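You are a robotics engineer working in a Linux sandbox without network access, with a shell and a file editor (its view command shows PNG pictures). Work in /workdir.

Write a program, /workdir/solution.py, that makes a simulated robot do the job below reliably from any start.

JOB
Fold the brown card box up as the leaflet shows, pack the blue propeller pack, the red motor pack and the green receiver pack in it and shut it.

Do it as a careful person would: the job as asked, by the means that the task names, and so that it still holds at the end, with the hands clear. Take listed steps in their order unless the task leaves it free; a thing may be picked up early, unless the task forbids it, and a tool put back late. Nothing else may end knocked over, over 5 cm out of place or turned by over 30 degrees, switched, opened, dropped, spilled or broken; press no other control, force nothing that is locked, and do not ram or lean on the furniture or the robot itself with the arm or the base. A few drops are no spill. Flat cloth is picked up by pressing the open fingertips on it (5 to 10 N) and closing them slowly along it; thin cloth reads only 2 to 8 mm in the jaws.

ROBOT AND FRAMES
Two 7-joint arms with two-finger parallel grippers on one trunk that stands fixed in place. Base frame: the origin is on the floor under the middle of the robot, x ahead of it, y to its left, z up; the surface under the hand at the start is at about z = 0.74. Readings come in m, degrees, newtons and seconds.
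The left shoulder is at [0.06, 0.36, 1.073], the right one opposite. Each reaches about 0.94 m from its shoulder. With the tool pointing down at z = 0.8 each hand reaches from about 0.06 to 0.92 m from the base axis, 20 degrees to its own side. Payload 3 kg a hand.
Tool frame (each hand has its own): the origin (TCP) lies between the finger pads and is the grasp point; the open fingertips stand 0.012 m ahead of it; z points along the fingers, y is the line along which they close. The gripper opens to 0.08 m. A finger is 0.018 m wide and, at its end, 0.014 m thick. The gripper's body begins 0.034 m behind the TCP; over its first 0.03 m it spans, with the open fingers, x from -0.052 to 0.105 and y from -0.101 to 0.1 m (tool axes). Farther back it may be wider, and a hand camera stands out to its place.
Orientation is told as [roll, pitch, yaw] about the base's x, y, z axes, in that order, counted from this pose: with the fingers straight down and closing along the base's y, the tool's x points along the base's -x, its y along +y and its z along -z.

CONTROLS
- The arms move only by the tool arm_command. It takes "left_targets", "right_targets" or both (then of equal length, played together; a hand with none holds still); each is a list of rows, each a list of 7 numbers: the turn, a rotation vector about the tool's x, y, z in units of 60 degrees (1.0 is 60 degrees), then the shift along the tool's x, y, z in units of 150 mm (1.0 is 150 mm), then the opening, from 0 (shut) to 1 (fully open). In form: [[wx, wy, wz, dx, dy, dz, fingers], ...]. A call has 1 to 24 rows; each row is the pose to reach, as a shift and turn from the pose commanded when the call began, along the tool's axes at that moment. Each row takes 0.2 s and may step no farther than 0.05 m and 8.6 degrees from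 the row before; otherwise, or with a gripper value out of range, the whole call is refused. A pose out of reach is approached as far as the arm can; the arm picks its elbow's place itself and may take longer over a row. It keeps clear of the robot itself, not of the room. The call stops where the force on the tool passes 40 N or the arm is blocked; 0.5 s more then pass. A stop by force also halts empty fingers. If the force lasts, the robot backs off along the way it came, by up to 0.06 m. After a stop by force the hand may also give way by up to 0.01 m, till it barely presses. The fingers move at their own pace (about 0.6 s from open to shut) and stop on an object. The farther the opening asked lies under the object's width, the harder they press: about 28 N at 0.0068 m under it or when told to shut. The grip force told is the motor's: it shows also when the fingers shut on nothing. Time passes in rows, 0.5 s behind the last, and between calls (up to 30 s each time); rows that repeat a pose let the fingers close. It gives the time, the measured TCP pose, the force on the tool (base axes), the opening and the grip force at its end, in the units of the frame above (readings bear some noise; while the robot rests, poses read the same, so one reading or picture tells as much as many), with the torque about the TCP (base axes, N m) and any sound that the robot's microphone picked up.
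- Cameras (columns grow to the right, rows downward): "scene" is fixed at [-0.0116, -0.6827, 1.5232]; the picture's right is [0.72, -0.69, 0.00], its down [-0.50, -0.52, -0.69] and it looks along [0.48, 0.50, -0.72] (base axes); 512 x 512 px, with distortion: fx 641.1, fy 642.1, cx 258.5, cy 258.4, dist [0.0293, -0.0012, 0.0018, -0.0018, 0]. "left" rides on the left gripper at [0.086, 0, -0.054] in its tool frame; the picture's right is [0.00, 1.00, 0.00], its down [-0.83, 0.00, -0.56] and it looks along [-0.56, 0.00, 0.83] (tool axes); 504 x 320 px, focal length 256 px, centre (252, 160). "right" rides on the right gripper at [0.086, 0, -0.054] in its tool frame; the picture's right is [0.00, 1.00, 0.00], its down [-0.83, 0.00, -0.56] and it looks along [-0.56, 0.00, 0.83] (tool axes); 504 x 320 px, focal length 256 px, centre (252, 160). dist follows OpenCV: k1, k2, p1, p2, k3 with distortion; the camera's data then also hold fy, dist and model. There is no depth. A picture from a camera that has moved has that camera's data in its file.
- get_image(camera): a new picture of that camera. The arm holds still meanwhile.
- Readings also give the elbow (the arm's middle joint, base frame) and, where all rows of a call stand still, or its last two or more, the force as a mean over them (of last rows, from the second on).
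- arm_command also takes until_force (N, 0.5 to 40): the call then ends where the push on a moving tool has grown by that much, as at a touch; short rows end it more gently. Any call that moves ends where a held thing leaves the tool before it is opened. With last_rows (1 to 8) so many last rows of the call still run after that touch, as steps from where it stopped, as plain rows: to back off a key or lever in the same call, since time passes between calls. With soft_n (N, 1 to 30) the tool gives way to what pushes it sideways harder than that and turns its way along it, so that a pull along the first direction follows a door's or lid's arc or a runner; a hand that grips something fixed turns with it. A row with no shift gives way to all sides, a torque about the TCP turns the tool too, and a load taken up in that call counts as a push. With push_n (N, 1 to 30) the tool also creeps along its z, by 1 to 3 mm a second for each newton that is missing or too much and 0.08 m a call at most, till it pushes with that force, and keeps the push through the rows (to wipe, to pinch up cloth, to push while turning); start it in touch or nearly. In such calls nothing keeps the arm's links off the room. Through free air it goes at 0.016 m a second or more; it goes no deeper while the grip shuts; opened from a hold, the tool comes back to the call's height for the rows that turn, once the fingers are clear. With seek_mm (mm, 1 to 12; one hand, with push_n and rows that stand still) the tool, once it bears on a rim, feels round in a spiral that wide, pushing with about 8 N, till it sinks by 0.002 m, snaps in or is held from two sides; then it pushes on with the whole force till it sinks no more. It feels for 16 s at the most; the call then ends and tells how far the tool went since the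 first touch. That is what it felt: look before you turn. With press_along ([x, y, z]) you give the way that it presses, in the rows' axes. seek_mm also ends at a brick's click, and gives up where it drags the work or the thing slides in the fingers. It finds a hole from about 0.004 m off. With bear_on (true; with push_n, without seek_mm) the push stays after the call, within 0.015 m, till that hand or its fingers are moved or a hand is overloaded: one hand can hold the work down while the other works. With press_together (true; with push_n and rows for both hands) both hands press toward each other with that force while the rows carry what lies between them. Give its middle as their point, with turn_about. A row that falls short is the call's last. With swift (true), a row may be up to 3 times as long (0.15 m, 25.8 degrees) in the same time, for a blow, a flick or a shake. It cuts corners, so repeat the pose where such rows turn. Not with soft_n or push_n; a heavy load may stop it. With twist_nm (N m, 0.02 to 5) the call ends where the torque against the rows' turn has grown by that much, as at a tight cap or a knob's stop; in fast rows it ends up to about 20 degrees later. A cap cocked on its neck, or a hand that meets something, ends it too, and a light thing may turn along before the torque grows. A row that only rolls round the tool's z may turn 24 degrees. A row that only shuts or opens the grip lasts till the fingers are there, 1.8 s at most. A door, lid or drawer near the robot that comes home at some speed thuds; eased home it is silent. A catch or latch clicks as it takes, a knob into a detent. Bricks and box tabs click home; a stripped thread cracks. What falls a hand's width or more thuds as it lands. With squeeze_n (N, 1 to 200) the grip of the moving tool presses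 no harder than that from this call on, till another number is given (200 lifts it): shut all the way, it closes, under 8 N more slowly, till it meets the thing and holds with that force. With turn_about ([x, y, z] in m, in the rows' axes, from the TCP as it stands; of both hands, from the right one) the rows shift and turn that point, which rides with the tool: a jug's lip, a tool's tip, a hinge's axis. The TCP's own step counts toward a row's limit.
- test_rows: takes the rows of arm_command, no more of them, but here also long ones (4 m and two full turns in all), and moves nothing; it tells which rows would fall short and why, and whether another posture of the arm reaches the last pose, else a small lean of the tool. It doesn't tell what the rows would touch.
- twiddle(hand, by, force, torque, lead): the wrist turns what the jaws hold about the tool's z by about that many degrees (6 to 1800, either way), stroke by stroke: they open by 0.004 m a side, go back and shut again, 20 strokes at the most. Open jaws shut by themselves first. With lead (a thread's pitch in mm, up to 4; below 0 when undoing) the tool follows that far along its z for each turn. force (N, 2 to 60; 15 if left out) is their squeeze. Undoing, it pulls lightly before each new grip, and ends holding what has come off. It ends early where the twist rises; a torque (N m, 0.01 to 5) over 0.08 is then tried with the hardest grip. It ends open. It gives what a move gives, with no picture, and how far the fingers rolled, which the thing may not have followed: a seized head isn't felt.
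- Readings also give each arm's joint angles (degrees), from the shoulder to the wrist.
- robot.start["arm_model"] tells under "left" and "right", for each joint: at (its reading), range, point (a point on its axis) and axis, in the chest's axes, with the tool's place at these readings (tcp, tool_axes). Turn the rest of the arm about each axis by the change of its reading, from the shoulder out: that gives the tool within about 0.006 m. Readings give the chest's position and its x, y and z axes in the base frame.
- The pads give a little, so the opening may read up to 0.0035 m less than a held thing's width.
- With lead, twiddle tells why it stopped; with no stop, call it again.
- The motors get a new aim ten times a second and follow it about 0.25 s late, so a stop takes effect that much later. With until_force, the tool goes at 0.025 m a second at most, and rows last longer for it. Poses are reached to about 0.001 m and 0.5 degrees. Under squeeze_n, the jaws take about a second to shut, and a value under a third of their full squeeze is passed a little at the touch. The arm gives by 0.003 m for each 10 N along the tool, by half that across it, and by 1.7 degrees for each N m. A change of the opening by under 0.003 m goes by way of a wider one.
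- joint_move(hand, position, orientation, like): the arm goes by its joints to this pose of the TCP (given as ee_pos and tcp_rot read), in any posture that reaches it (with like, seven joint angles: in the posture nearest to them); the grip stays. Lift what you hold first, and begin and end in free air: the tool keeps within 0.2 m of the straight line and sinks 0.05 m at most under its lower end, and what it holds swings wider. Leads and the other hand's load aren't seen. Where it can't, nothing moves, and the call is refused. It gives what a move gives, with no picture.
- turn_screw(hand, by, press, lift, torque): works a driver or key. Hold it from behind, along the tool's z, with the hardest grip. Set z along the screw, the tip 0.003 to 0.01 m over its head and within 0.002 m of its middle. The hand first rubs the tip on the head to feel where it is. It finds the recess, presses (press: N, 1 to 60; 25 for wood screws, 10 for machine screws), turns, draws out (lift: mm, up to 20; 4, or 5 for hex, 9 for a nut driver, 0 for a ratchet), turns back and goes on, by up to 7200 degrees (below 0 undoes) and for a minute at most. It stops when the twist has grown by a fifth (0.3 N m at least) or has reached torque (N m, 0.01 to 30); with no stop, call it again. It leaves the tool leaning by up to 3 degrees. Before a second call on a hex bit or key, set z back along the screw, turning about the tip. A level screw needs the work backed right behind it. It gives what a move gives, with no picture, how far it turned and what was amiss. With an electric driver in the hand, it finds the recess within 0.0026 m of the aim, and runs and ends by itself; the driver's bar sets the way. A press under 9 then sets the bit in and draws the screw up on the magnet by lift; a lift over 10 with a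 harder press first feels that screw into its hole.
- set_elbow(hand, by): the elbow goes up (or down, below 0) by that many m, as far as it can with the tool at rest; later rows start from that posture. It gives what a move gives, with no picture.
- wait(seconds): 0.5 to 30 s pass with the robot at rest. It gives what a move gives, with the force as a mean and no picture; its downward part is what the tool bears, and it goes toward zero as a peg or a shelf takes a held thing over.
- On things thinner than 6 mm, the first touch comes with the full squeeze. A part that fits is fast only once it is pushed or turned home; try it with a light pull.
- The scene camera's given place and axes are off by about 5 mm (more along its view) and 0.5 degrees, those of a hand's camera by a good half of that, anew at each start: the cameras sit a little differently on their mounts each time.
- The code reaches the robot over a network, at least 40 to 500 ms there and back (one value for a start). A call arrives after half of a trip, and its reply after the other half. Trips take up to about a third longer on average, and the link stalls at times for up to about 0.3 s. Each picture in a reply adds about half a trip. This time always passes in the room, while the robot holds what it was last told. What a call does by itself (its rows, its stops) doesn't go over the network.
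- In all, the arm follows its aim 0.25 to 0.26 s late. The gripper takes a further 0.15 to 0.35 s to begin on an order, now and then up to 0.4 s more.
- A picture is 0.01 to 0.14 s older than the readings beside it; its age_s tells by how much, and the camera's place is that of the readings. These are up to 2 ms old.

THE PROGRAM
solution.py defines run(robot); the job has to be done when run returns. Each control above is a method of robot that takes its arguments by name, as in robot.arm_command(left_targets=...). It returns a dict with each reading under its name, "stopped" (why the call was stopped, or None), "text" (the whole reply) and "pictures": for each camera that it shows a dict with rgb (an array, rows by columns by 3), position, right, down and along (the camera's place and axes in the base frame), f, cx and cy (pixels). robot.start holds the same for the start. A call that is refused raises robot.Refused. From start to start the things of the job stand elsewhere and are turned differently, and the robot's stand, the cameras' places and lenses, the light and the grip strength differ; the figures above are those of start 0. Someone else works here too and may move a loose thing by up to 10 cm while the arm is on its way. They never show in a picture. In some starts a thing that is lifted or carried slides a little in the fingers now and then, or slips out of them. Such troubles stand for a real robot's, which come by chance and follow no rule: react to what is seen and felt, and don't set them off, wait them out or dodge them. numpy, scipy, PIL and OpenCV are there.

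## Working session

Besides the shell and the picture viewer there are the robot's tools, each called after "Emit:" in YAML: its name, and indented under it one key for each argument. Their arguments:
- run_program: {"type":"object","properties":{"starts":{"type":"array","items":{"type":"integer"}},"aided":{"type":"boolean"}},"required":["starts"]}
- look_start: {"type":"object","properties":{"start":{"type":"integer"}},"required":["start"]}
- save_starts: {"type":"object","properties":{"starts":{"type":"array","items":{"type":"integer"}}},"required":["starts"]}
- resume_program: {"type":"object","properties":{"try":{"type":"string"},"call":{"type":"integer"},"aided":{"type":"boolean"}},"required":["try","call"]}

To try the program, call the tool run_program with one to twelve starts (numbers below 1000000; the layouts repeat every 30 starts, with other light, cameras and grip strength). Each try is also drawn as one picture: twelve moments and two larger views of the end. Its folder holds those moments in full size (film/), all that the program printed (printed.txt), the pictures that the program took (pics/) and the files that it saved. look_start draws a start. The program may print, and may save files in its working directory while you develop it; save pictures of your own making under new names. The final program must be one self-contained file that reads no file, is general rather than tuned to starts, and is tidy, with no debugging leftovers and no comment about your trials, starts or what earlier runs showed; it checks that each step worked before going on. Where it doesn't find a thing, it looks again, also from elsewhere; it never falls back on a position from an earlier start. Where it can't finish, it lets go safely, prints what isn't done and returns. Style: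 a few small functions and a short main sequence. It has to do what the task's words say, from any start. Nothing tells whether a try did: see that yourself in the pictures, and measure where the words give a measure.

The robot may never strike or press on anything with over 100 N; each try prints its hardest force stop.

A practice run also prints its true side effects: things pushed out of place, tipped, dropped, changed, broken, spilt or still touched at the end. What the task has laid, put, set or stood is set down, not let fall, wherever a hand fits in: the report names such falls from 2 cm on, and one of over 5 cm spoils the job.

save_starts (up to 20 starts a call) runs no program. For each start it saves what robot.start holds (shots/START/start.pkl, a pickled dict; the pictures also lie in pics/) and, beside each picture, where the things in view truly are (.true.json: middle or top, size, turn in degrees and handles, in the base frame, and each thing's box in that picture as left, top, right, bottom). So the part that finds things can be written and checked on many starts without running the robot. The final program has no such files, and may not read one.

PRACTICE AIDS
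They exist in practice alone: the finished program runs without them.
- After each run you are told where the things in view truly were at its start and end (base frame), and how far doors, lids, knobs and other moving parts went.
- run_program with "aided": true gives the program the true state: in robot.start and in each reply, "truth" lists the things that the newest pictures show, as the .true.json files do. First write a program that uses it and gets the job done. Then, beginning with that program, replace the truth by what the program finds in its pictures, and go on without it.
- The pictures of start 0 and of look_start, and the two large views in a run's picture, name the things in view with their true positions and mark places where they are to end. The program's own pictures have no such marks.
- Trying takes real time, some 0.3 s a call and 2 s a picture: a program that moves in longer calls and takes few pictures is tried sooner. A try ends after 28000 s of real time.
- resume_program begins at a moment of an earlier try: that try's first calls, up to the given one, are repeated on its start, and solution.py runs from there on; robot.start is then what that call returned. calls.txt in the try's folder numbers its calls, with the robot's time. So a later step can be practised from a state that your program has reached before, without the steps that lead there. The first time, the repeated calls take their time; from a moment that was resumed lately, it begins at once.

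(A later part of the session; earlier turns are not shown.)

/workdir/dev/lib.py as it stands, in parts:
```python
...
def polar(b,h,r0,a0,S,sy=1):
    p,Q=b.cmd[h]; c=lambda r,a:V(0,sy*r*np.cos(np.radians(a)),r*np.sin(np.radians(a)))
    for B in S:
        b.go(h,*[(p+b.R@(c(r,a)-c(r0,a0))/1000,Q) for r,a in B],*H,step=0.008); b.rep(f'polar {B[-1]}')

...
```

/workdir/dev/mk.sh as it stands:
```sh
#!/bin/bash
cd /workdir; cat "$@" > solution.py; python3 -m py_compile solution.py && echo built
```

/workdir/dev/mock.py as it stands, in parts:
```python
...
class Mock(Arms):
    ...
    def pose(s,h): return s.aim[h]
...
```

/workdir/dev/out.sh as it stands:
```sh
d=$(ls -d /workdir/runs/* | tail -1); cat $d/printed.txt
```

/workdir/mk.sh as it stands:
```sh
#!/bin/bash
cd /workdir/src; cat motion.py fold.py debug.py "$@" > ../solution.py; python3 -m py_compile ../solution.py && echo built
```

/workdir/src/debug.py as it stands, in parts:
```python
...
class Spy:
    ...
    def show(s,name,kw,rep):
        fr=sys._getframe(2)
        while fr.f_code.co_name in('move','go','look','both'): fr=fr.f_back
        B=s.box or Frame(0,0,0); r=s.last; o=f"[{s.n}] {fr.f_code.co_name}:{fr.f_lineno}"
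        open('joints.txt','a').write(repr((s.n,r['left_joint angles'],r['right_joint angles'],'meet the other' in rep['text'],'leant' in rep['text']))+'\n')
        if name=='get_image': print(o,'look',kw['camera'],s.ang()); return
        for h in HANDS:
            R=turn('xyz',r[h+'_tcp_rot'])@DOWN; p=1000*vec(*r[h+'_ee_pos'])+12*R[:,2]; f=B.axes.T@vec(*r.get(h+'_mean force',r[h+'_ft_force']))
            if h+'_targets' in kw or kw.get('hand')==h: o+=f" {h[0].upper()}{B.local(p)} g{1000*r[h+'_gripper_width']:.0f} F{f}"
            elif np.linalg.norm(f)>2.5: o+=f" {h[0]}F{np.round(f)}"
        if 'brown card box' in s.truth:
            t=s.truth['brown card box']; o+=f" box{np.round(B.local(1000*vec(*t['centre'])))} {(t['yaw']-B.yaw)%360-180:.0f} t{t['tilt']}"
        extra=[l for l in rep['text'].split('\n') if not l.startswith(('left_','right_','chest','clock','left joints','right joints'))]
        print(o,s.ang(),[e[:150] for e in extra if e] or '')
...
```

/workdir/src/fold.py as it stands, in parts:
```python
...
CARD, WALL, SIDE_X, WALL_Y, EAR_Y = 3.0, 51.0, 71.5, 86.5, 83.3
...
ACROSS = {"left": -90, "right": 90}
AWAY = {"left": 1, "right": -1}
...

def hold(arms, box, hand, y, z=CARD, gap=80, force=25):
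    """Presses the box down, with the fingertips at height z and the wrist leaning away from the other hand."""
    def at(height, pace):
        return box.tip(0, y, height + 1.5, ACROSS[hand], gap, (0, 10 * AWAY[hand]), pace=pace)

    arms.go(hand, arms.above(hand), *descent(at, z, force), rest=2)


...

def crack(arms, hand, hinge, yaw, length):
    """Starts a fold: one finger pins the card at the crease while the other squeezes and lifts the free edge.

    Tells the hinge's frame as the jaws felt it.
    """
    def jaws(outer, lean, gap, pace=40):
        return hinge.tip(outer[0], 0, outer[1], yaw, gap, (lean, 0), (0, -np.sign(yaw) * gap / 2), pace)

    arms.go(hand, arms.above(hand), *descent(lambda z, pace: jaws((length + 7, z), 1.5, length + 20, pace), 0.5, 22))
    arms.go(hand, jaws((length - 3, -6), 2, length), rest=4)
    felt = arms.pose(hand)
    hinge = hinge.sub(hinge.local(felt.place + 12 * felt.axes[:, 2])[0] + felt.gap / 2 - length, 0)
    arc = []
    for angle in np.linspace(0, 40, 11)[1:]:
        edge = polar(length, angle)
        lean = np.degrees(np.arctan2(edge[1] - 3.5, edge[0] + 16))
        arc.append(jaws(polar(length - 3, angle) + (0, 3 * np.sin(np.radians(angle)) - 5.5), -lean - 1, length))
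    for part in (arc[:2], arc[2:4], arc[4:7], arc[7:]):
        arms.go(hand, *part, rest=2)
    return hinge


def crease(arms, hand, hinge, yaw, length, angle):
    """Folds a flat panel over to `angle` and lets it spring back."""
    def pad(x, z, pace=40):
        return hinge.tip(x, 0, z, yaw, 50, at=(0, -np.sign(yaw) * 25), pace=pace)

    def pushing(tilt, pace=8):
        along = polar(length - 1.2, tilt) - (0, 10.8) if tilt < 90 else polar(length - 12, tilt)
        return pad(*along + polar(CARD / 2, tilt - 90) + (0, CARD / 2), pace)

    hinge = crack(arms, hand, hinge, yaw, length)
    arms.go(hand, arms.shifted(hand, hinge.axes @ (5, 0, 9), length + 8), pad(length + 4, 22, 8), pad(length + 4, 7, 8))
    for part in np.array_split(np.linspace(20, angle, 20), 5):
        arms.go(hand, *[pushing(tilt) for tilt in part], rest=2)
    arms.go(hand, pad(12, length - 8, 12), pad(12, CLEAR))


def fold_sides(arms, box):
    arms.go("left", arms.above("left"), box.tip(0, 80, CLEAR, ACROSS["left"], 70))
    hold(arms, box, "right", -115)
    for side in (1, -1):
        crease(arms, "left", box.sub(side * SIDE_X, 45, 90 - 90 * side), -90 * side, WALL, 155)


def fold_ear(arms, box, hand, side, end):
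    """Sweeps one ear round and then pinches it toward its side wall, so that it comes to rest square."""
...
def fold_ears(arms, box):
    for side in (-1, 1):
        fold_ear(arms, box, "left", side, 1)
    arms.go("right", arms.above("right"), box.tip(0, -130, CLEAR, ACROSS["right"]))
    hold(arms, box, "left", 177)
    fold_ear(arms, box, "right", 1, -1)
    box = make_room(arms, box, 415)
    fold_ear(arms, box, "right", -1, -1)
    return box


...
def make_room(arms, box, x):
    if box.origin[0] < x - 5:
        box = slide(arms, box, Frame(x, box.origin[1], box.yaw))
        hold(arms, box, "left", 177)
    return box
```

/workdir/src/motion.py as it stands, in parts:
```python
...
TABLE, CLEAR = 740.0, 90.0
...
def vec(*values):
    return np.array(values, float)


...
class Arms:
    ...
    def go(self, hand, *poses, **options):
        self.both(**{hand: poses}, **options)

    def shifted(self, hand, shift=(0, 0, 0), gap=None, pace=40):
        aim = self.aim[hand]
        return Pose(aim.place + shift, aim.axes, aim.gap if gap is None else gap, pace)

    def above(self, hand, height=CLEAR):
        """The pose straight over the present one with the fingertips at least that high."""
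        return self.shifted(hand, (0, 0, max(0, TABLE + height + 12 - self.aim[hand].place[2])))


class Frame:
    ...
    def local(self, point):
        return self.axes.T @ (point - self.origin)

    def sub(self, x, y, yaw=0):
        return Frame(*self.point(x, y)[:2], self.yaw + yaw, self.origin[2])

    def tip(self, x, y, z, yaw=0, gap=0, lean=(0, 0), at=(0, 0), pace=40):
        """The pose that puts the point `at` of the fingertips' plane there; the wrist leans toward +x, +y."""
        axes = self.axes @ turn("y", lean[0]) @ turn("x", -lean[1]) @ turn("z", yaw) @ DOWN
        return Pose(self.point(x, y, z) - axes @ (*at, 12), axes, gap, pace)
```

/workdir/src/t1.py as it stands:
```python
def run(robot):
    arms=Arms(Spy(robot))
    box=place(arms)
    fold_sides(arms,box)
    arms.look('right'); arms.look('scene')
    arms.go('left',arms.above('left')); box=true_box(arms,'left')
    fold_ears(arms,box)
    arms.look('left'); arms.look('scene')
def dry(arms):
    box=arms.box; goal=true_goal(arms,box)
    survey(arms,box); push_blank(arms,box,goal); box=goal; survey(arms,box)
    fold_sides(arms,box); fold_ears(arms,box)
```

```bash
cd /workdir; export OMP_NUM_THREADS=1; python3 - <<'E'
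import re
s=open('src/fold.py').read()
s=s.replace('''def hold(arms, box, hand, y, z=CARD, gap=80, force=25):''','''def hold(arms, box, hand, y, z=CARD, gap=80, force=30, lean=22):''')
s=s.replace('''return box.tip(0, y, height + 1.5, ACROSS[hand], gap, (0, 10 * AWAY[hand]), pace=pace)''','''return box.tip(0, y, height + 0.15 * lean, ACROSS[hand], gap, (0, lean * AWAY[hand]), pace=pace)''')
s=s.replace('''    arms.go("left", arms.above("left"), box.tip(0, 80, CLEAR, ACROSS["left"], 70))
    hold(arms, box, "right", -115)
    for side in (1, -1):
        crease(arms, "left", box.sub(side * SIDE_X, 45, 90 - 90 * side), -90 * side, WALL, 155)''','''    arms.go("left", arms.above("left"), box.tip(0, 110, CLEAR, ACROSS["left"], 70))
    hold(arms, box, "right", -125)
    for side in (1, -1):
        crease(arms, "left", box.sub(side * SIDE_X, 40, 90 - 90 * side), -90 * side, WALL, 155)''')
s=s.replace('''    arms.go("right", arms.above("right"), box.tip(0, -130, CLEAR, ACROSS["right"]))
    hold(arms, box, "left", 177)
    fold_ear(arms, box, "right", 1, -1)
    box = make_room(arms, box, 415)
    fold_ear(arms, box, "right", -1, -1)
    return box''','''    near = box.origin[0] < 450
    if near:
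        hold(arms, box, "right", -240)
        fold_ear(arms, box, "left", -1, -1)
    arms.go("left", arms.above("left"), box.tip(0, 177, CLEAR, ACROSS["left"], 80, (0, 20)))
    hold(arms, box, "left", 177)
    for side in (1, -1)[:2 - int(near)]:
        fold_ear(arms, box, "right", side, -1)''')
open('src/fold.py','w').write(s)
E
python3 dev/mock.py t1.py
```

```text
rows 429 calls 52
survey                             arms 84@2:hand-hand joint 13@13:r4 leaf 84@15:lhand shelf -66@15:ll6 BAD[15, 29, 1, 13, 20, 16, 27, 8, 10]
push_blank                         arms 84@2:l5-l7 joint 8@13:r4 leaf -16@3:lhand BAD[3, 24, 2] shelf 21@24:ll7
fold_sides                         arms 108@15:l7-l5 joint 28@23:l4 leaf 131@0:lhand shelf 99@0:ll7
fold_sides/hold                    arms 96@15:l7-l5 joint 5@10:r4 leaf 85@0:rhand shelf 110@0:rl7
fold_sides/crease                  arms 32@20:l6-l5 joint 22@1:l4 leaf 5@0:lhand BAD[0, 1, 2, 3, 4, 5, 6, 7, 8, 9, 10, 11, 12, 13, 14, 15, 16, 17, 18, 19, 20, 21, 22, 23, 24, 25, 26, 27, 28, 29] shelf 87@0:ll7
fold_ears/fold_ear                 arms 50@1:l6-l6 joint 5@3:r4 leaf 22@0:rhand shelf 89@0:ll7
fold_ears/hold                     arms 99@2:l5-l6 joint 5@10:r4 leaf 85@0:rhand shelf 137@23:rl5
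fold_ears                          arms 85@29:plug-l6 joint 19@23:l4 leaf 97@3:lhand shelf 141@3:ll6
```

```bash
cd /workdir; ./mk.sh t1.py
```

```text
built
```

Emit:
run_program:
  starts: [0]
  aided: true

```text
start 0: the simulator could not run this start; take another
```

Emit:
run_program:
  starts: [5]
  aided: true

```text
start 5: the program crashed; ended at 58 s after 26 calls; force stops 1, the hardest at 40 N; side effects: spares box back is still touched; picture: runs/048_start5/film.png
truly, at the start (base frame, m): brown card box middle [0.473, -0.14, 0.741], turned 179.0 degrees; blue propeller pack middle [0.391, 0.129, 0.749], turned -26.0 degrees; brown card box inside top [0.473, -0.141, 0.743], turned 179.0 degrees; red motor pack middle [0.551, 0.09, 0.75], turned -56.0 degrees; green receiver pack middle [0.579, 0.172, 0.748], turned -29.0 degrees; box leaflet middle [0.699, -0.17, 0.873], turned -90.0 degrees; brown card box left side middle [0.57, -0.14, 0.741], turned to -0.0 degrees (shut 90.0, open 0.0); brown card box left back ear middle [0.569, -0.252, 0.741], turned to 0.0 degrees (shut 90.0, open 0.0); brown card box back wall middle [0.472, -0.252, 0.741], turned to -0.0 degrees (shut 90.0, open 0.0); brown card box left front ear middle [0.571, -0.028, 0.741], turned to -0.0 degrees (shut 90.0, open 0.0); brown card box left lid wing middle [0.558, -0.363, 0.741], turned to 0.0 degrees (shut 90.0, open 0.0); brown card box front wall middle [0.474, -0.027, 0.741], turned to -0.0 degrees (shut 90.0, open 0.0); brown card box lid middle [0.471, -0.359, 0.741], turned to 0.0 degrees (shut 90.0, open 0.0); brown card box right side middle [0.376, -0.139, 0.741], turned to -0.0 degrees (shut 90.0, open 0.0); brown card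 box right back ear middle [0.375, -0.25, 0.741], turned to 0.0 degrees (shut 90.0, open 0.0); brown card box wall top middle [0.474, 0.002, 0.741], turned to -0.0 degrees (shut 90.0, open 0.0)
truly, at the end (base frame, m): brown card box middle [0.43, -0.153, 0.741], turned 179.0 degrees; blue propeller pack middle [0.391, 0.129, 0.749], turned -26.0 degrees; brown card box inside top [0.43, -0.154, 0.743], turned 179.0 degrees; red motor pack middle [0.551, 0.09, 0.75], turned -56.0 degrees; green receiver pack middle [0.579, 0.172, 0.748], turned -29.0 degrees; brown card box back wall middle [0.429, -0.265, 0.741], turned to -0.0 degrees (shut 90.0, open 0.0); brown card box right side middle [0.333, -0.152, 0.742], turned to 0.4 degrees (shut 90.0, open 0.0); brown card box right front ear middle [0.334, -0.039, 0.742], turned to 0.2 degrees (shut 90.0, open 0.0); brown card box lid middle [0.427, -0.372, 0.741], turned to 0.0 degrees (shut 90.0, open 0.0); brown card box right back ear middle [0.332, -0.263, 0.742], turned to 0.1 degrees (shut 90.0, open 0.0); brown card box left back ear middle [0.526, -0.266, 0.742], turned to 0.1 degrees (shut 90.0, open 0.0); brown card box front wall middle [0.431, -0.04, 0.742], turned to 0.6 degrees (shut 90.0, open 0.0); brown card box right lid wing middle [0.341, -0.374, 0.742], turned to 0.1 degrees (shut 90.0, open 0.0); brown card box left lid wing middle [0.514, -0.376, 0.742], turned to 0.1 degrees (shut 90.0, open 0.0); brown card box wall top middle [0.432, -0.012, 0.742], turned to -0.0 degrees (shut 90.0, open 0.0); brown card box left side middle [0.527, -0.154, 0.742], turned to 0.7 degrees (shut 90.0, open 0.0)
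truly, parts that move: brown card box left side turns from 90 (shut) to 0 (open) degrees: -0 at the start, -0 to 0.8 on the way, 0.7 at the end; brown card box left back ear turns from 90 (shut) to 0 (open) degrees: 0 at the start, 0 to 0.1 on the way, 0.1 at the end; brown card box back wall turns from 90 (shut) to 0 (open) degrees: -0 at the start, -0.1 to -0 on the way, -0 at the end; brown card box left front ear turns from 90 (shut) to 0 (open) degrees: -0 at the start, -0 to 0.3 on the way, 0.3 at the end; brown card box left lid wing turns from 90 (shut) to 0 (open) degrees: 0 at the start, 0 to 0.1 on the way, 0.1 at the end; brown card box front wall turns from 90 (shut) to 0 (open) degrees: -0 at the start, -0 to 0.6 on the way, 0.6 at the end; brown card box lid turns from 90 (shut) to 0 (open) degrees: 0 at the start, 0 to 1 on the way, 0 at the end; brown card box right side turns from 90 (shut) to 0 (open) degrees: -0 at the start, -0 to 0.4 on the way, 0.4 at the end
91.7 38.2 15.5] g50 F[ 5.8 -0.3  8.3] rF[-6.  1. 29.] box[-0. -0.  1.] 0 t0 l=1 
[17] crack:186 L[88.3 38.3 21.1] g49 F[ 7.2 -1.8 10.6] rF[-6.  2. 29.] box[-0. -0.  1.] 0 t0 l=1 
[18] crease:200 L[100.7  40.4   7.3] g50 F[0.1 0.7 0.1] rF[-5.  1. 29.] box[-0. -0.  1.] 0 t0 l=1 
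[19] crease:202 L[83.7 40.8 22.7] g50 F[ 0.2 -0.2 -0.1] rF[-6.  2. 29.] box[-0. -0.  1.] 0 t0 l=1 
[20] crease:202 L[64.  40.2 37.2] g50 F[-0.  -0.   0.1] rF[-6.  1. 29.] box[-0. -0.  1.] 0 t0 l=1 
[21] crease:202 L[41.1 39.6 40.1] g50 F[-0.3 -0.1  0.1] rF[-6.  1. 29.] box[-0. -0.  1.] 0 t0 l=1 
[22] crease:202 L[23.7 39.  33.9] g50 F[-0.1  0.1 -0.2] rF[-6.  2. 28.] box[-0. -0.  1.] 0 t0 l=1 
[23] crease:202 L[10.8 39.8 19.4] g50 F[-0.1  0.  -0.2] rF[-5.  1. 29.] box[-0. -0.  1.] 0 t0 l=1 
[24] crease:203 L[58.3 41.  90. ] g50 F[-0.2 -0.5  0.4] rF[-5.  1. 29.] box[-0. -0.  1.] 0 t0 l=1 
[25] crack:176 L[-93.4  39.1   1.3] g70 F[-4.7  5.8 16.5] rF[-4.  2. 29.] box[-0. -0.  1.] 0 t0 l=1 
[26] crack:177 L[-93.2  38.9   2.3] g54 F[-0.5 -0.5 -0.2] rF[ 1. -0.  3.] box[ 4. -1.  1.] -1 t0  ['stops so far: 1, the hardest at 40 N', 'stopped in row 2 (left hand): the force on the tool passed its limit at 40 N (the readings are from after the stop); the commanded pose is now the mea']
Traceback (most recent call last):
  File "solution.py", line 332, in run
    fold_sides(arms,box)
    ~~~~~~~~~~^^^^^^^^^^
  File "solution.py", line 210, in fold_sides
    crease(arms, "left", box.sub(side * SIDE_X, 40, 90 - 90 * side), -90 * side, WALL, 155)
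    ~~~~~~^^^^^^^^^^^^^^^^^^^^^^^^^^^^^^^^^^^^^^^^^^^^^^^^^^^^^^^^^^^^^^^^^^^^^^^^^^^^^^^^^
  File "solution.py", line 199, in crease
    hinge = crack(arms, hand, hinge, yaw, length)
  File "solution.py", line 177, in crack
    arms.go(hand, jaws((length - 3, -6), 2, length), rest=4)
    ~~~~~~~^^^^^^^^^^^^^^^^^^^^^^^^^^^^^^^^^^^^^^^^^^^^^^^^^
  File "solution.py", line 92, in go
    self.both(**{hand: poses}, **options)
    ~~~~~~~~~^^^^^^^^^^^^^^^^^^^^^^^^^^^^
  File "solution.py", line 89, in both
    raise Trouble(f"a move was stopped: {why}")
<run_path>.Trouble: a move was stopped: stopped in row 2 (left hand): the force on the tool passed its limit at 40 N (the readings are from after the stop); the commanded pose is now the measured one
```

```bash
cd /workdir; bash dev/out.sh | cut -c1-230 | head -40; ls runs/048_start5 runs/048_start5/film
```

```text
frame [ 473.1 -139.6  740. ] -0.5
goal [ 424.5 -153.2  740. ]
[1] survey:321 L[ 59.7 131.4 169.6] g80 F[-0.5 -0.2  0.3] R[  60.1 -201.7  170.4] g80 F[0.3 1.1 0.2] box[-0. -0.  1.] -1 t0  
[2] true_box:308 look right 
[3] true_box:308 look left 
frame [ 473.1 -139.6  740. ] -0.5
[4] push_blank:164 L[ 89.9 163.    1.9] g0 F[0.3 0.5 0.5] R[  77.3 -329.9    2. ] g0 F[-0.2 -0.8  0.3] box[-0. -0.  1.] -1 t0  
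[5] push_blank:165 L[ 30.4 145.2   0.8] g0 F[ 1.1  0.3 -0.6] R[  23.2 -338.5    2.1] g0 F[-0.2 -0.1  0.4] box[-47. -13.   2.] 0 t0  
[6] survey:321 L[ 11.4 115.9 171.1] g80 F[ 0.  -0.3  0.5] R[  14.4 -215.3  172.1] g80 F[-0.   0.2 -0.2] box[-47. -13.   2.] 0 t0  
[7] true_box:308 look right 
[8] true_box:308 look left 
frame [ 426.4 -151.6  740. ] -0.2
[9] fold_sides:207 L[ -0.1 109.1  90.5] g70 F[-0.6  0.1 -0.4] box[-0. -0.  2.] 0 t0  
[10] hold:144 R[  -0.1 -124.6    6.3] g80 F[-4.1  2.9 16.2] box[-0. -0.  2.] 0 t0  
[11] hold:144 R[  -0.  -124.6    6.1] g80 F[-3.   2.8 28.1] box[-0. -0.  2.] 0 t0  
[12] crack:176 L[94.4 39.9  1.8] g71 F[-2.   5.1 13.3] rF[-3.  2. 28.] box[-0. -0.  1.] 0 t0  
[13] crack:177 L[95.4 38.   2.1] g52 F[-0.3  2.8 13.1] rF[-3.  2. 28.] box[-0. -0.  1.] 0 t0 l=1 
[14] crack:186 L[94.4 38.   4.9] g50 F[ 2.9 -0.2  8.4] rF[-5.  2. 29.] box[-0. -0.  1.] 0 t0 l=1 
[15] crack:186 L[93.5 37.8  9. ] g50 F[2.8 0.6 9.2] rF[-6.  2. 29.] box[-0. -0.  1.] 0 t0 l=1 
[16] crack:186 L[91.7 38.2 15.5] g50 F[ 5.8 -0.3  8.3] rF[-6.  1. 29.] box[-0. -0.  1.] 0 t0 l=1 
[17] crack:186 L[88.3 38.3 21.1] g49 F[ 7.2 -1.8 10.6] rF[-6.  2. 29.] box[-0. -0.  1.] 0 t0 l=1 
[18] crease:200 L[100.7  40.4   7.3] g50 F[0.1 0.7 0.1] rF[-5.  1. 29.] box[-0. -0.  1.] 0 t0 l=1 
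[19] crease:202 L[83.7 40.8 22.7] g50 F[ 0.2 -0.2 -0.1] rF[-6.  2. 29.] box[-0. -0.  1.] 0 t0 l=1 
[20] crease:202 L[64.  40.2 37.2] g50 F[-0.  -0.   0.1] rF[-6.  1. 29.] box[-0. -0.  1.] 0 t0 l=1 
[21] crease:202 L[41.1 39.6 40.1] g50 F[-0.3 -0.1  0.1] rF[-6.  1. 29.] box[-0. -0.  1.] 0 t0 l=1 
[22] crease:202 L[23.7 39.  33.9] g50 F[-0.1  0.1 -0.2] rF[-6.  2. 28.] box[-0. -0.  1.] 0 t0 l=1 
[23] crease:202 L[10.8 39.8 19.4] g50 F[-0.1  0.  -0.2] rF[-5.  1. 29.] box[-0. -0.  1.] 0 t0 l=1 
[24] crease:203 L[58.3 41.  90. ] g50 F[-0.2 -0.5  0.4] rF[-5.  1. 29.] box[-0. -0.  1.] 0 t0 l=1 
[25] crack:176 L[-93.4  39.1   1.3] g70 F[-4.7  5.8 16.5] rF[-4.  2. 29.] box[-0. -0.  1.] 0 t0 l=1 
[26] crack:177 L[-93.2  38.9   2.3] g54 F[-0.5 -0.5 -0.2] rF[ 1. -0.  3.] box[ 4. -1.  1.] -1 t0  ['stops so far: 1, the hardest at 40 N', 'stopped in row 2 (left hand): the force on the tool passed its limit at 40 N (the readings
Traceback (most recent call last):
  File "solution.py", line 332, in run
    fold_sides(arms,box)
    ~~~~~~~~~~^^^^^^^^^^
  File "solution.py", line 210, in fold_sides
    crease(arms, "left", box.sub(side * SIDE_X, 40, 90 - 90 * side), -90 * side, WALL, 155)
runs/048_start5:
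calls.txt
film
film.png
joints.txt
pics
printed.txt
solution.py

runs/048_start5/film:
00_0s.png
01_7s.png
02_13s.png
03_23s.png
04_28s.png
05_34s.png
06_34s.png
07_40s.png
08_46s.png
09_53s.png
10_58s.png
11_58s.png
```

View /workdir/runs/048_start5/film.png

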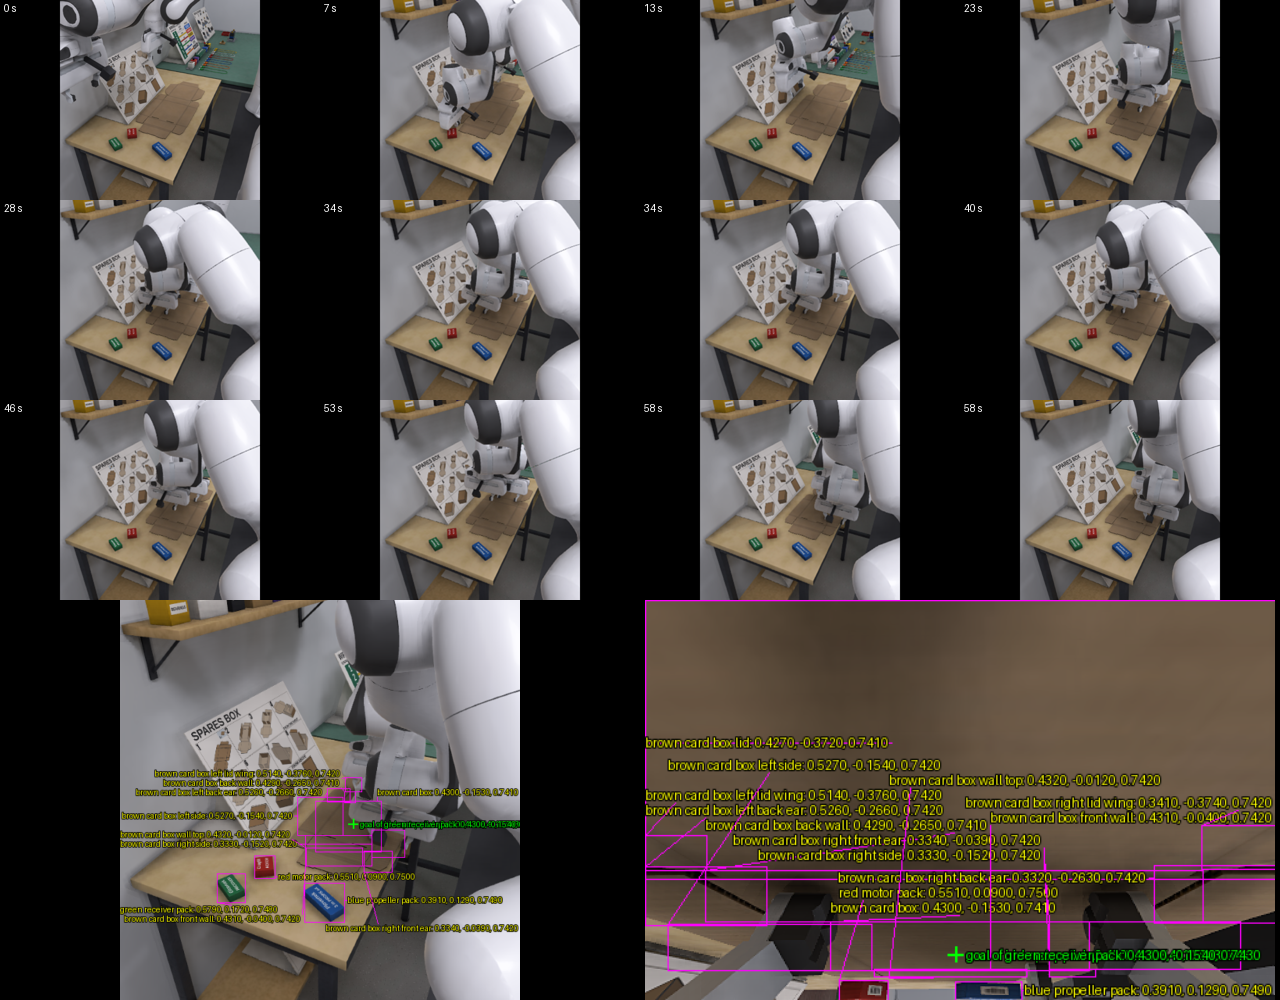

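```bash
cd /workdir; python3 - <<'E'
s=open('src/fold.py').read()
a=s.index('def crack('); b=s.index('def crease(')
s=s[:a]+'''def crack(arms, hand, hinge, yaw, length):
    """Starts a fold: one finger pins the card by the crease while the other squeezes and lifts the free edge.

    Tells the hinge's frame as the jaws felt it.
    """
    def jaws(x, z, lean, pace=40, gap=length + 5):
        return hinge.tip(x, 0, z, yaw, gap, (lean, 0), (0, -np.sign(yaw) * gap / 2), pace)

    arms.go(hand, arms.above(hand), *[jaws(length + 7, z, 4.5, pace) for z, pace in ((CLEAR, 40), (20, 40), (3, 9), (-0.5, 1.2))],
            jaws(length - 3, -0.5, 4.5, 1), rest=1)
    arms.go(hand, jaws(length - 3, -7, 2.5, 1.5), rest=1)
    arms.go(hand, arms.shifted(hand, gap=0), rest=5, squeeze_n=10)
    felt = arms.pose(hand)
    hinge = hinge.sub(hinge.local(felt.place + 12 * felt.axes[:, 2])[0] + felt.gap / 2 - length, 0)
    arc, heel = [], vec(length - felt.gap - 14, CARD)
    for angle in np.linspace(0, 42, 13)[1:]:
        edge = polar(length, angle) + (0, 0.5)
        chord = edge - heel
        lean = -np.degrees(np.arctan2(chord[1], chord[0]))
        arc.append(jaws(edge[0], edge[1] - 7, lean, gap=np.linalg.norm(chord) - 14)._replace(gap=0))
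    for part in (arc[:1], arc[1:2], arc[2:4], arc[4:8], arc[8:]):
        arms.go(hand, *part, rest=2)
    return hinge


'''+s[b:]
s=s.replace("arms.shifted(hand, hinge.axes @ (5, 0, 9), length + 8)","arms.shifted(hand, hinge.axes @ (3, 0, 9), length + 12)")
open('src/fold.py','w').write(s)
s=open('src/debug.py').read()
s=s.replace('''g{1000*r[h+'_gripper_width']:.0f} F{f}"''','''g{1000*r[h+'_gripper_width']:.1f}/{r[h+'_gripper_force']:.0f} F{f} T{B.axes.T@vec(*r[h+'_wrist_torque'])}"''')
open('src/debug.py','w').write(s)
E
./mk.sh t1.py; cat runs/048_start5/calls.txt | head -15 | cut -c1-150
```

```text
built
1 2.7 s arm_command
2 3.1 s get_image
3 3.7 s get_image
4 7.2 s arm_command
5 9.6 s arm_command
6 12.1 s arm_command
7 12.5 s get_image
8 13.0 s get_image
9 16.7 s arm_command
10 22.4 s arm_command
11 24.1 s arm_command
12 28.2 s arm_command
13 30.1 s arm_command
14 31.8 s arm_command
15 33.5 s arm_command
```

Emit:
run_program:
  starts: [5]
  aided: true

```text
start 5: the program crashed; ended at 83 s after 31 calls; force stops 1, the hardest at 40 N; side effects: spares box is still touched; spares box back is still touched; picture: runs/049_start5/film.png
truly, at the start (base frame, m): brown card box middle [0.473, -0.14, 0.741], turned 179.0 degrees; blue propeller pack middle [0.391, 0.129, 0.749], turned -26.0 degrees; brown card box inside top [0.473, -0.141, 0.743], turned 179.0 degrees; red motor pack middle [0.551, 0.09, 0.75], turned -56.0 degrees; green receiver pack middle [0.579, 0.172, 0.748], turned -29.0 degrees; box leaflet middle [0.699, -0.17, 0.873], turned -90.0 degrees; brown card box left side middle [0.57, -0.14, 0.741], turned to -0.0 degrees (shut 90.0, open 0.0); brown card box left back ear middle [0.569, -0.252, 0.741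], turned to 0.0 degrees (shut 90.0, open 0.0); brown card box back wall middle [0.472, -0.252, 0.741], turned to -0.0 degrees (shut 90.0, open 0.0); brown card box left front ear middle [0.571, -0.028, 0.741], turned to -0.0 degrees (shut 90.0, open 0.0); brown card box left lid wing middle [0.558, -0.363, 0.741], turned to 0.0 degrees (shut 90.0, open 0.0); brown card box front wall middle [0.474, -0.027, 0.741], turned to -0.0 degrees (shut 90.0, open 0.0); brown card box lid middle [0.471, -0.359, 0.741], turned to 0.0 degrees (shut 90.0, open 0.0); brown card box right side middle [0.376, -0.139, 0.741], turned to -0.0 degrees (shut 90.0, open 0.0); brown card box right back ear middle [0.375, -0.25, 0.741], turned to 0.0 degrees (shut 90.0, open 0.0); brown card box wall top middle [0.474, 0.002, 0.741], turned to -0.0 degrees (shut 90.0, open 0.0)
truly, at the end (base frame, m): brown card box middle [0.429, -0.152, 0.742], turned 179.0 degrees; blue propeller pack middle [0.391, 0.129, 0.749], turned -26.0 degrees; brown card box inside top [0.429, -0.154, 0.743], turned 179.0 degrees; red motor pack middle [0.551, 0.09, 0.75], turned -56.0 degrees; green receiver pack middle [0.579, 0.172, 0.748], turned -29.0 degrees; brown card box back wall middle [0.428, -0.264, 0.741], turned to -0.0 degrees (shut 90.0, open 0.0); brown card box right side middle [0.332, -0.151, 0.742], turned to 0.0 degrees (shut 90.0, open 0.0); brown card box right front ear middle [0.334, -0.038, 0.742], turned to 0.0 degrees (shut 90.0, open 0.0); brown card box lid middle [0.426, -0.371, 0.741], turned to 0.0 degrees (shut 90.0, open 0.0); brown card box right back ear middle [0.331, -0.262, 0.742], turned to 0.1 degrees (shut 90.0, open 0.0); brown card box left back ear middle [0.525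, -0.265, 0.742], turned to 0.1 degrees (shut 90.0, open 0.0); brown card box front wall middle [0.431, -0.04, 0.742], turned to 0.5 degrees (shut 90.0, open 0.0); brown card box right lid wing middle [0.339, -0.373, 0.742], turned to 0.0 degrees (shut 90.0, open 0.0); brown card box left lid wing middle [0.513, -0.376, 0.742], turned to 0.0 degrees (shut 90.0, open 0.0); brown card box wall top middle [0.431, -0.011, 0.742], turned to -0.0 degrees (shut 90.0, open 0.0); brown card box left side middle [0.526, -0.153, 0.742], turned to 0.0 degrees (shut 90.0, open 0.0)
truly, parts that move: brown card box left side turns from 90 (shut) to 0 (open) degrees: -0 at the start, -0 to 4.9 on the way, 0 at the end; brown card box left back ear turns from 90 (shut) to 0 (open) degrees: 0 at the start, 0 to 0.1 on the way, 0.1 at the end; brown card box back wall turns from 90 (shut) to 0 (open) degrees: -0 at the start, -0.1 to -0 on the way, -0 at the end; brown card box left front ear turns from 90 (shut) to 0 (open) degrees: -0 at the start, -0 to 0.2 on the way, 0.2 at the end; brown card box left lid wing turns from 90 (shut) to 0 (open) degrees: 0 at the start, 0 to 0 on the way, 0 at the end; brown card box front wall turns from 90 (shut) to 0 (open) degrees: -0 at the start, -0 to 0.5 on the way, 0.5 at the end; brown card box lid turns from 90 (shut) to 0 (open) degrees: 0 at the start, 0 to 0.9 on the way, 0 at the end; brown card box right side turns from 90 (shut) to 0 (open) degrees: -0 at the start, -0 to 0.2 on the way, 0 at the end
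] T[ 0. -0.  0.] rF[-1.  2. 27.] box[ 3. -1.  1.] -1 t0  
[23] crease:205 L[42.1 39.4 40.1] g49.3/0 F[ 0.3 -0.   0.1] T[ 0.  0. -0.] rF[-1.  2. 27.] box[ 3. -1.  1.] -1 t0  
[24] crease:205 L[23.9 40.2 33.8] g49.3/0 F[ 0.2  0.1 -0.5] T[0. 0. 0.] rF[-1.  2. 27.] box[ 3. -1.  1.] -1 t0  
[25] crease:205 L[12.1 39.4 19.1] g49.3/0 F[-0.3  0.1 -0.1] T[-0. -0. -0.] rF[-1.  1. 27.] box[ 3. -1.  1.] -1 t0  
[26] crease:206 L[58.  39.5 89.6] g49.3/0 F[-0.4 -0.  -0.6] T[-0. -0.  0.] rF[-1.  2. 26.] box[ 3. -1.  1.] -1 t0  
[27] crack:176 L[-96.3  39.6   2. ] g56.9/5 F[-9.   0.7  0.9] T[-0.   0.2  0. ] rF[-1.  2. 26.] box[ 3. -1.  1.] -1 t0  
[28] crack:178 L[-96.1  39.7   1.4] g56.9/5 F[-13.4   6.5  16.5] T[ 0.1 -0.2  0.1] rF[ 0.  1. 25.] box[ 3. -1.  1.] -1 t0  
[29] crack:179 L[-96.1  39.6   1.4] g56.8/10 F[-13.7   7.3  15.4] T[ 0.1 -0.4  0.1] rF[ 0.  1. 26.] box[ 3. -1.  1.] -1 t0  
[30] crack:189 L[-94.4  38.5   2.7] g50.1/7 F[ 0.5  3.9 12.9] T[ 0.1 -0.4  0.1] rF[-1.  1. 26.] box[ 3. -1.  1.] -1 t0  
[31] crack:189 L[-93.1  38.1   4.6] g45.7/0 F[ 2.1  1.  11.5] T[-0.  0. -0.] rF[-1.  1. 27.] box[ 3. -1.  2.] -1 t0  ['stops so far: 1, the hardest at 40 N', 'stopped in row 3 (left hand): the force on the tool passed its limit at 40 N (the readings are from after the stop); the commanded pose is now the mea']
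Traceback (most recent call last):
  File "solution.py", line 335, in run
    fold_sides(arms,box)
    ~~~~~~~~~~^^^^^^^^^^
  File "solution.py", line 213, in fold_sides
    crease(arms, "left", box.sub(side * SIDE_X, 40, 90 - 90 * side), -90 * side, WALL, 155)
    ~~~~~~^^^^^^^^^^^^^^^^^^^^^^^^^^^^^^^^^^^^^^^^^^^^^^^^^^^^^^^^^^^^^^^^^^^^^^^^^^^^^^^^^
  File "solution.py", line 202, in crease
    hinge = crack(arms, hand, hinge, yaw, length)
  File "solution.py", line 189, in crack
    arms.go(hand, *part, rest=2)
    ~~~~~~~^^^^^^^^^^^^^^^^^^^^^
  File "solution.py", line 92, in go
    self.both(**{hand: poses}, **options)
    ~~~~~~~~~^^^^^^^^^^^^^^^^^^^^^^^^^^^^
  File "solution.py", line 89, in both
    raise Trouble(f"a move was stopped: {why}")
<run_path>.Trouble: a move was stopped: stopped in row 3 (left hand): the force on the tool passed its limit at 40 N (the readings are from after the stop); the commanded pose is now the measured one
```

```bash
cd /workdir; bash dev/out.sh | cut -c1-200
```

```text
frame [ 473.1 -139.6  740. ] -0.5
goal [ 424.5 -153.2  740. ]
[1] survey:324 L[ 59.7 131.4 169.6] g80.1/0 F[-0.5 -0.2  0.3] T[-0.1 -0.   0. ] R[  60.1 -201.7  170.4] g80.2/0 F[0.3 1.1 0.2] T[-0. -0.  0.] box[-0. -0.  1.] -1 t0  
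[2] true_box:311 look right 
[3] true_box:311 look left 
frame [ 473.1 -139.6  740. ] -0.5
[4] push_blank:164 L[ 90.3 163.6   1.7] g0.0/26 F[0.3 0.5 0.5] T[0. 0. 0.] R[  77.9 -329.7    2. ] g0.0/27 F[-0.2 -0.8  0.3] T[0. 0. 0.] box[-0. -0.  1.] -1 t0  
[5] push_blank:165 L[ 30.3 145.3   0.6] g0.0/26 F[ 1.2  0.2 -0.5] T[ 0.  0. -0.] R[  22.9 -338.     2.3] g0.0/27 F[-0.6  0.9 -0.1] T[-0. -0.  0.] box[-47. -12.   2.] 0 t0  
[6] survey:324 L[ 11.3 115.6 171.7] g79.4/0 F[ 0.1 -0.8 -0.3] T[ 0. -0.  0.] R[  14.3 -215.1  171.2] g80.0/0 F[ 0.4  0.1 -0.7] T[0. 0. 0.] box[-47. -12.   2.] 0 t0  
[7] true_box:311 look right 
[8] true_box:311 look left 
frame [ 426.4 -150.6  740. ] -0.2
[9] fold_sides:210 L[ -0.4 109.   89.7] g69.4/0 F[0.2 0.3 0.3] T[0. 0. 0.] box[-0. -0.  2.] 0 t0  
[10] hold:144 R[   0.4 -125.     6.5] g80.0/0 F[-1.   1.4 15.1] T[-0.  0.  0.] box[ 1. -0.  2.] 0 t0  
[11] hold:144 R[   0.4 -125.     6.3] g80.0/0 F[-4.   2.7 27.8] T[-0.1  0.1  0. ] box[ 1. -0.  2.] 0 t0  
[12] crack:176 L[94.5 40.   3.3] g56.3/2 F[5.9 0.3 2.6] T[ 0.  -0.2 -0. ] rF[-4.  2. 28.] box[ 1. -0.  1.] 0 t0  
[13] crack:178 L[94.7 39.9  2. ] g55.5/1 F[ 2.8  1.9 15.8] T[ 0.1 -0.1 -0.1] rF[-3.  2. 27.] box[ 1. -0.  1.] 0 t0  
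[14] crack:179 L[95.  39.8  2. ] g54.9/8 F[ 2.6  2.8 14.8] T[-0.   0.1  0. ] rF[-3.  2. 27.] box[ 1. -0.  1.] 0 t0  
[15] crack:189 L[94.9 39.5  2.9] g54.8/7 F[-3.6  5.9 15.7] T[ 0.1  0.5 -0. ] rF[-3.  2. 27.] box[ 1. -0.  1.] 0 t0 ls=2 
[16] crack:189 L[95.  39.5  4.2] g54.6/10 F[ 0.8  3.3 12.3] T[ 0.1  0.5 -0. ] rF[-3.  2. 27.] box[ 1. -0.  1.] 0 t0 ls=5 
[17] crack:189 L[89.8 38.2  6.3] g33.3/2 F[-5.4  2.1 12. ] T[ 0.   0.3 -0.1] rF[-2.  2. 27.] box[ 2. -1.  1.] -1 t0  
[18] crack:189 L[91.4 40.2  8.6] g0.2/5 F[-2.4 -0.6  3. ] T[ 0.  -0.1  0. ] rF[-1.  2. 26.] box[ 3. -1.  1.] -1 t0  
[19] crack:189 L[87.5 40.9 15.7] g0.2/4 F[0.1 0.2 0. ] T[ 0.  0. -0.] rF[-1.  2. 27.] box[ 3. -1.  1.] -1 t0  
[20] crease:203 L[100.8  39.8   6.9] g49.3/0 F[-0.8 -0.2  0. ] T[-0. -0.  0.] rF[-1.  1. 27.] box[ 3. -1.  1.] -1 t0  
[21] crease:205 L[83.9 39.5 22.7] g49.3/0 F[-0.   0.2  0. ] T[ 0. -0.  0.] rF[-1.  2. 27.] box[ 3. -1.  1.] -1 t0  
[22] crease:205 L[64.4 39.4 36.6] g49.3/0 F[ 0.1 -0.  -0. ] T[ 0. -0.  0.] rF[-1.  2. 27.] box[ 3. -1.  1.] -1 t0  
[23] crease:205 L[42.1 39.4 40.1] g49.3/0 F[ 0.3 -0.   0.1] T[ 0.  0. -0.] rF[-1.  2. 27.] box[ 3. -1.  1.] -1 t0  
[24] crease:205 L[23.9 40.2 33.8] g49.3/0 F[ 0.2  0.1 -0.5] T[0. 0. 0.] rF[-1.  2. 27.] box[ 3. -1.  1.] -1 t0  
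[25] crease:205 L[12.1 39.4 19.1] g49.3/0 F[-0.3  0.1 -0.1] T[-0. -0. -0.] rF[-1.  1. 27.] box[ 3. -1.  1.] -1 t0  
[26] crease:206 L[58.  39.5 89.6] g49.3/0 F[-0.4 -0.  -0.6] T[-0. -0.  0.] rF[-1.  2. 26.] box[ 3. -1.  1.] -1 t0  
[27] crack:176 L[-96.3  39.6   2. ] g56.9/5 F[-9.   0.7  0.9] T[-0.   0.2  0. ] rF[-1.  2. 26.] box[ 3. -1.  1.] -1 t0  
[28] crack:178 L[-96.1  39.7   1.4] g56.9/5 F[-13.4   6.5  16.5] T[ 0.1 -0.2  0.1] rF[ 0.  1. 25.] box[ 3. -1.  1.] -1 t0  
[29] crack:179 L[-96.1  39.6   1.4] g56.8/10 F[-13.7   7.3  15.4] T[ 0.1 -0.4  0.1] rF[ 0.  1. 26.] box[ 3. -1.  1.] -1 t0  
[30] crack:189 L[-94.4  38.5   2.7] g50.1/7 F[ 0.5  3.9 12.9] T[ 0.1 -0.4  0.1] rF[-1.  1. 26.] box[ 3. -1.  1.] -1 t0  
[31] crack:189 L[-93.1  38.1   4.6] g45.7/0 F[ 2.1  1.  11.5] T[-0.  0. -0.] rF[-1.  1. 27.] box[ 3. -1.  2.] -1 t0  ['stops so far: 1, the hardest at 40 N', 'stopped in row 3 (left hand): the force o
Traceback (most recent call last):
  File "solution.py", line 335, in run
    fold_sides(arms,box)
    ~~~~~~~~~~^^^^^^^^^^
  File "solution.py", line 213, in fold_sides
    crease(arms, "left", box.sub(side * SIDE_X, 40, 90 - 90 * side), -90 * side, WALL, 155)
    ~~~~~~^^^^^^^^^^^^^^^^^^^^^^^^^^^^^^^^^^^^^^^^^^^^^^^^^^^^^^^^^^^^^^^^^^^^^^^^^^^^^^^^^
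  File "solution.py", line 202, in crease
    hinge = crack(arms, hand, hinge, yaw, length)
  File "solution.py", line 189, in crack
    arms.go(hand, *part, rest=2)
    ~~~~~~~^^^^^^^^^^^^^^^^^^^^^
  File "solution.py", line 92, in go
    self.both(**{hand: poses}, **options)
    ~~~~~~~~~^^^^^^^^^^^^^^^^^^^^^^^^^^^^
  File "solution.py", line 89, in both
    raise Trouble(f"a move was stopped: {why}")
<run_path>.Trouble: a move was stopped: stopped in row 3 (left hand): the force on the tool passed its limit at 40 N (the readings are from after the stop); the commanded pose is now the measured one
```

```bash
cd /workdir; ls -la --time-style=full-iso runs/047* runs/048_start5/printed.txt runs/049_start5/printed.txt runs/049_start5/solution.py; grep -l "polar (" runs/*/printed.txt | tail -3; f=$(grep -l "polar (" runs/*/printed.txt | tail -1); grep -E "table|lean|polar|regrip|up " $f | cut -c1-200 | head -30; f=$(grep -l "arc {" runs/*/printed.txt | tail -1); echo $f; grep -E "down|in [0-9]|arc|released" $f | cut -c1-220 | head
```

```text
-rw-r--r-- 1 agent agent  3919 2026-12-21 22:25:41.620577689 +0000 runs/048_start5/printed.txt
-rw-r--r-- 1 agent agent  4950 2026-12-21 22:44:07.404565507 +0000 runs/049_start5/printed.txt
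-rw-r--r-- 1 agent agent 16236 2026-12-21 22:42:14.513460589 +0000 runs/049_start5/solution.py
runs/038_start0/printed.txt
runs/040_start0/printed.txt
runs/042_start0/printed.txt
[11] table L [ -0.3 208.1   2.2] [ 0.  -0.1 -0.1] R [  0.  -41.5   3. ] [-4.  -2.1 21.3] box [0. 1. 1.] -178.0 0 rbe=72 rfe=71 lfe=70 rs=71 lbe=70 ls=63 
[12] lean L [ -0.4 205.8   1.6] [-0.   0.1 -0.2] R [  0.1 -41.5   3. ] [-4.1 -2.8 21.5] box [0. 1. 1.] -178.0 0 rbe=72 rfe=70 lfe=70 rs=71 lbe=70 ls=63 
[13] lean L [ -0.8 204.8   0.7] [ 0.1  0.2 -0.2] R [  0.1 -41.4   3. ] [-3.8 -2.1 21.2] box [0. 1. 1.] -178.0 0 rbe=72 rfe=70 lfe=70 rs=71 lbe=70 ls=63 
[14] lean L [ -1.  203.3   0.8] [-0.  -0.1 -0. ] R [  0.1 -41.4   3. ] [-3.7 -1.9 21.5] box [0. 1. 1.] -178.0 0 rbe=72 rfe=70 lfe=70 rs=71 lbe=70 ls=63 
[15] lean L [ -0.3 202.4   0.9] [-1.2  5.1  0.3] R [  0.2 -41.4   3. ] [-3.7 -2.5 21.4] box [0. 1. 1.] -178.0 0 rbe=72 rfe=70 lfe=70 rs=71 lbe=70 ls=63 
[16] lean L [ -0.2 202.4   0.9] [-1.3  4.8  0.5] R [  0.2 -41.4   3. ] [-3.6 -2.6 21. ] box [0. 1. 1.] -178.0 0 rbe=72 rfe=70 lfe=70 rs=71 lbe=70 ls=63 
[17] lean L [ -0.2 202.3   1.2] [-0.6  6.2  0.2] R [  0.2 -41.5   3. ] [-3.6 -3.  20.9] box [0. 1. 1.] -178.0 0 rbe=72 rfe=70 lfe=70 rs=71 lbe=70 ls=63 
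[18] polar (49.4, 15.0) L [ -0.4 201.2  14.2] [1.4 7.5 0.8] R [  0.2 -41.5   3. ] [-3.6 -2.4 21.5] box [0. 1. 1.] -178.0 0 rbe=72 iw=4 wt=4 fw=4 rfe=70 lfe=70 rs=71 lbe=70 ls=63 
[19] polar (49.0, 30.0) L [  0.1 195.9  26.6] [-0.8 10.8  2.8] R [  0.4 -41.9   3. ] [-3.  -3.6 20.9] box [ 0. -0.  1.] -179.0 0 rbe=72 iw=14 wt=14 rfe=70 lfe=70 rs=71 lbe=70 ls=63 
[20] polar (48.5, 42.0) L [  0.4 189.2  36.2] [-1.5  9.8  4.7] R [  0.7 -42.    3.4] [-2.9 -3.8 21. ] box [ 0. -0.  1.] -179.0 0 rbe=72 iw=24 wt=18 rfe=70 lfe=70 rs=71 lbe=70 ls=63 
[21] polar (48.0, 54.0) L [  0.4 180.8  43.4] [-1.   8.8  7.6] R [  0.7 -42.    3.4] [-2.5 -3.8 20.9] box [ 0. -0.  1.] -179.0 0 rbe=72 iw=39 wt=17 rfe=70 lfe=70 rs=71 lbe=70 ls=63 
[22] regrip L [ -0.4 198.3  10.8] [-0.9  7.7  2.6] R [  0.7 -42.    3.4] [-2.4 -4.1 21. ] box [ 1. -0.  1.] -179.0 0 rbe=72 iw=18 wt=5 rfe=70 lfe=70 rs=71 lbe=70 ls=63 
[23] up L [ -0.3 185.1  31.4] [-0.1  3.9  1.8] R [  0.8 -42.    3.4] [-2.6 -3.6 21.1] box [ 1. -0.  1.] -179.0 0 rbe=72 iw=34 wt=14 fw=1 rfe=70 lfe=70 rs=71 lbe=70 ls=63 
[24] up L [ -0.3 170.4  50.8] [-0.8  2.1  0.1] R [  0.8 -42.    3.4] [-2.8 -3.3 20.8] box [ 1. -0.  1.] -179.0 0 rbe=72 iw=35 wt=16 fw=14 rfe=70 lfe=70 rs=71 lbe=70 ls=63 
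[25] up L [ -0.2 151.3  67.4] [-0.1  1.5 -0.2] R [  0.9 -41.9   3.4] [-2.6 -3.6 21. ] box [ 1. -0.  1.] -179.0 0 rbe=72 iw=32 wt=15 fw=32 rfe=70 lfe=70 rs=71 lbe=70 ls=63 
[26] up L [ -0.9 101.1  84.7] [0.2 1.5 0.7] R [  0.9 -41.9   3.4] [-2.3 -3.4 20.9] box [ 1. -0.  1.] -179.0 0 rbe=72 iw=28 wt=13 fw=71 rfe=82 lfe=80 rs=71 lbe=70 ls=63 
[27] up L [-0.5 57.2 74. ] [1.  2.2 1.6] R [  1.  -41.9   3.4] [-2.4 -3.4 20.6] box [ 1. -0.  1.] -179.0 0 rbe=72 iw=33 wt=16 fw=98 rfe=115 lfe=112 rs=70 lbe=70 ls=66 
[60] up L [  1.1  84.1 120.7] [-0.3 -0.9 -0.3] R [ -0.2 -96.3  44.3] [0.1 0.5 0.8] box [  -5. -144.    2.] 180.0 0 rbe=72 iw=13 wt=3 fw=32 rfe=70 lfe=70 rs=74 lbe=66 ls=72 
runs/025_start0/printed.txt
[16] down L [134.7   0.    0.8] [-0.6 -0.7  0.4] R [-134.9   -0.3    0.6] [-0.4  0.1  0.3] box [ 0. -0.  1.] -179.0 0  
[24] in 8 L [132.7   2.9   2. ] [23.   0.1  0.1] R [-129.3   -1.8    1.3] [-23.6   1.7   3.8] box [1. 1. 2.] -178.0 0  
[25] arc {'left': (0, 28), 'right': (0, 28)} L [125.9   2.3  29.1] [18.7  2.1  6.7] R [-122.4   -1.8   25.2] [-22.9   1.    6.8] box [3. 1. 1.] -178.0 0 ls=34 rs=28 
[26] released L [136.7  -0.2   4. ] [ 0.1  0.7 -0.3] R [-136.8    0.2    4.5] [ 0.8 -0.  -0.5] box [ 1. -0.  2.] -179.0 0 ls=14 rs=10 
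[27] down L [132.7   0.1   2.4] [-0.  -0.4  0. ] R [-133.     0.3    3.1] [ 0.2  0.4 -0.1] box [ 1. -0.  2.] -179.0 0 ls=14 rs=10 
[32] in 5 L [130.7   0.5   4.7] [12.9 -0.7  2.8] R [-129.1   -0.8    2.2] [-13.7   0.5   1.5] box [ 1. -1.  1.] -178.0 0 ls=15 rs=10 
[33] arc {'left': (13, 36), 'right': (13, 54)} L [121.8   1.   23.8] [11.   0.4  4.4] R [-106.9    0.3   33.2] [-7.9 -0.4  5.1] box [ 1. -0.  1.] -178.0 0 ls=40 rs=58 
[37] released L [135.3   0.7   9.1] [0.2 0.2 0.6] R [-107.3   -0.6   40.8] [-0.4  0.5  0. ] box [ 5. -2.  1.] -180.0 0 ls=16 rs=75 
[41] down L [131.6  -0.1   7.6] [ 0.7 -1.1 -0.3] R [-83.3   0.3   9.6] [-0.5 -0.5 -0.6] box [ 1. -3.  2.] -179.0 0 ls=15 rs=88 
[45] in 4 L [129.4   0.6   9.1] [8.5 0.5 2.2] R [-80.3  -0.1   9.3] [-8.6  0.1  2.5] box [ 0. -3.  1.] -179.0 0 ls=17 rs=98 ls: cannot access 'runs/047*': No such file or directory
```

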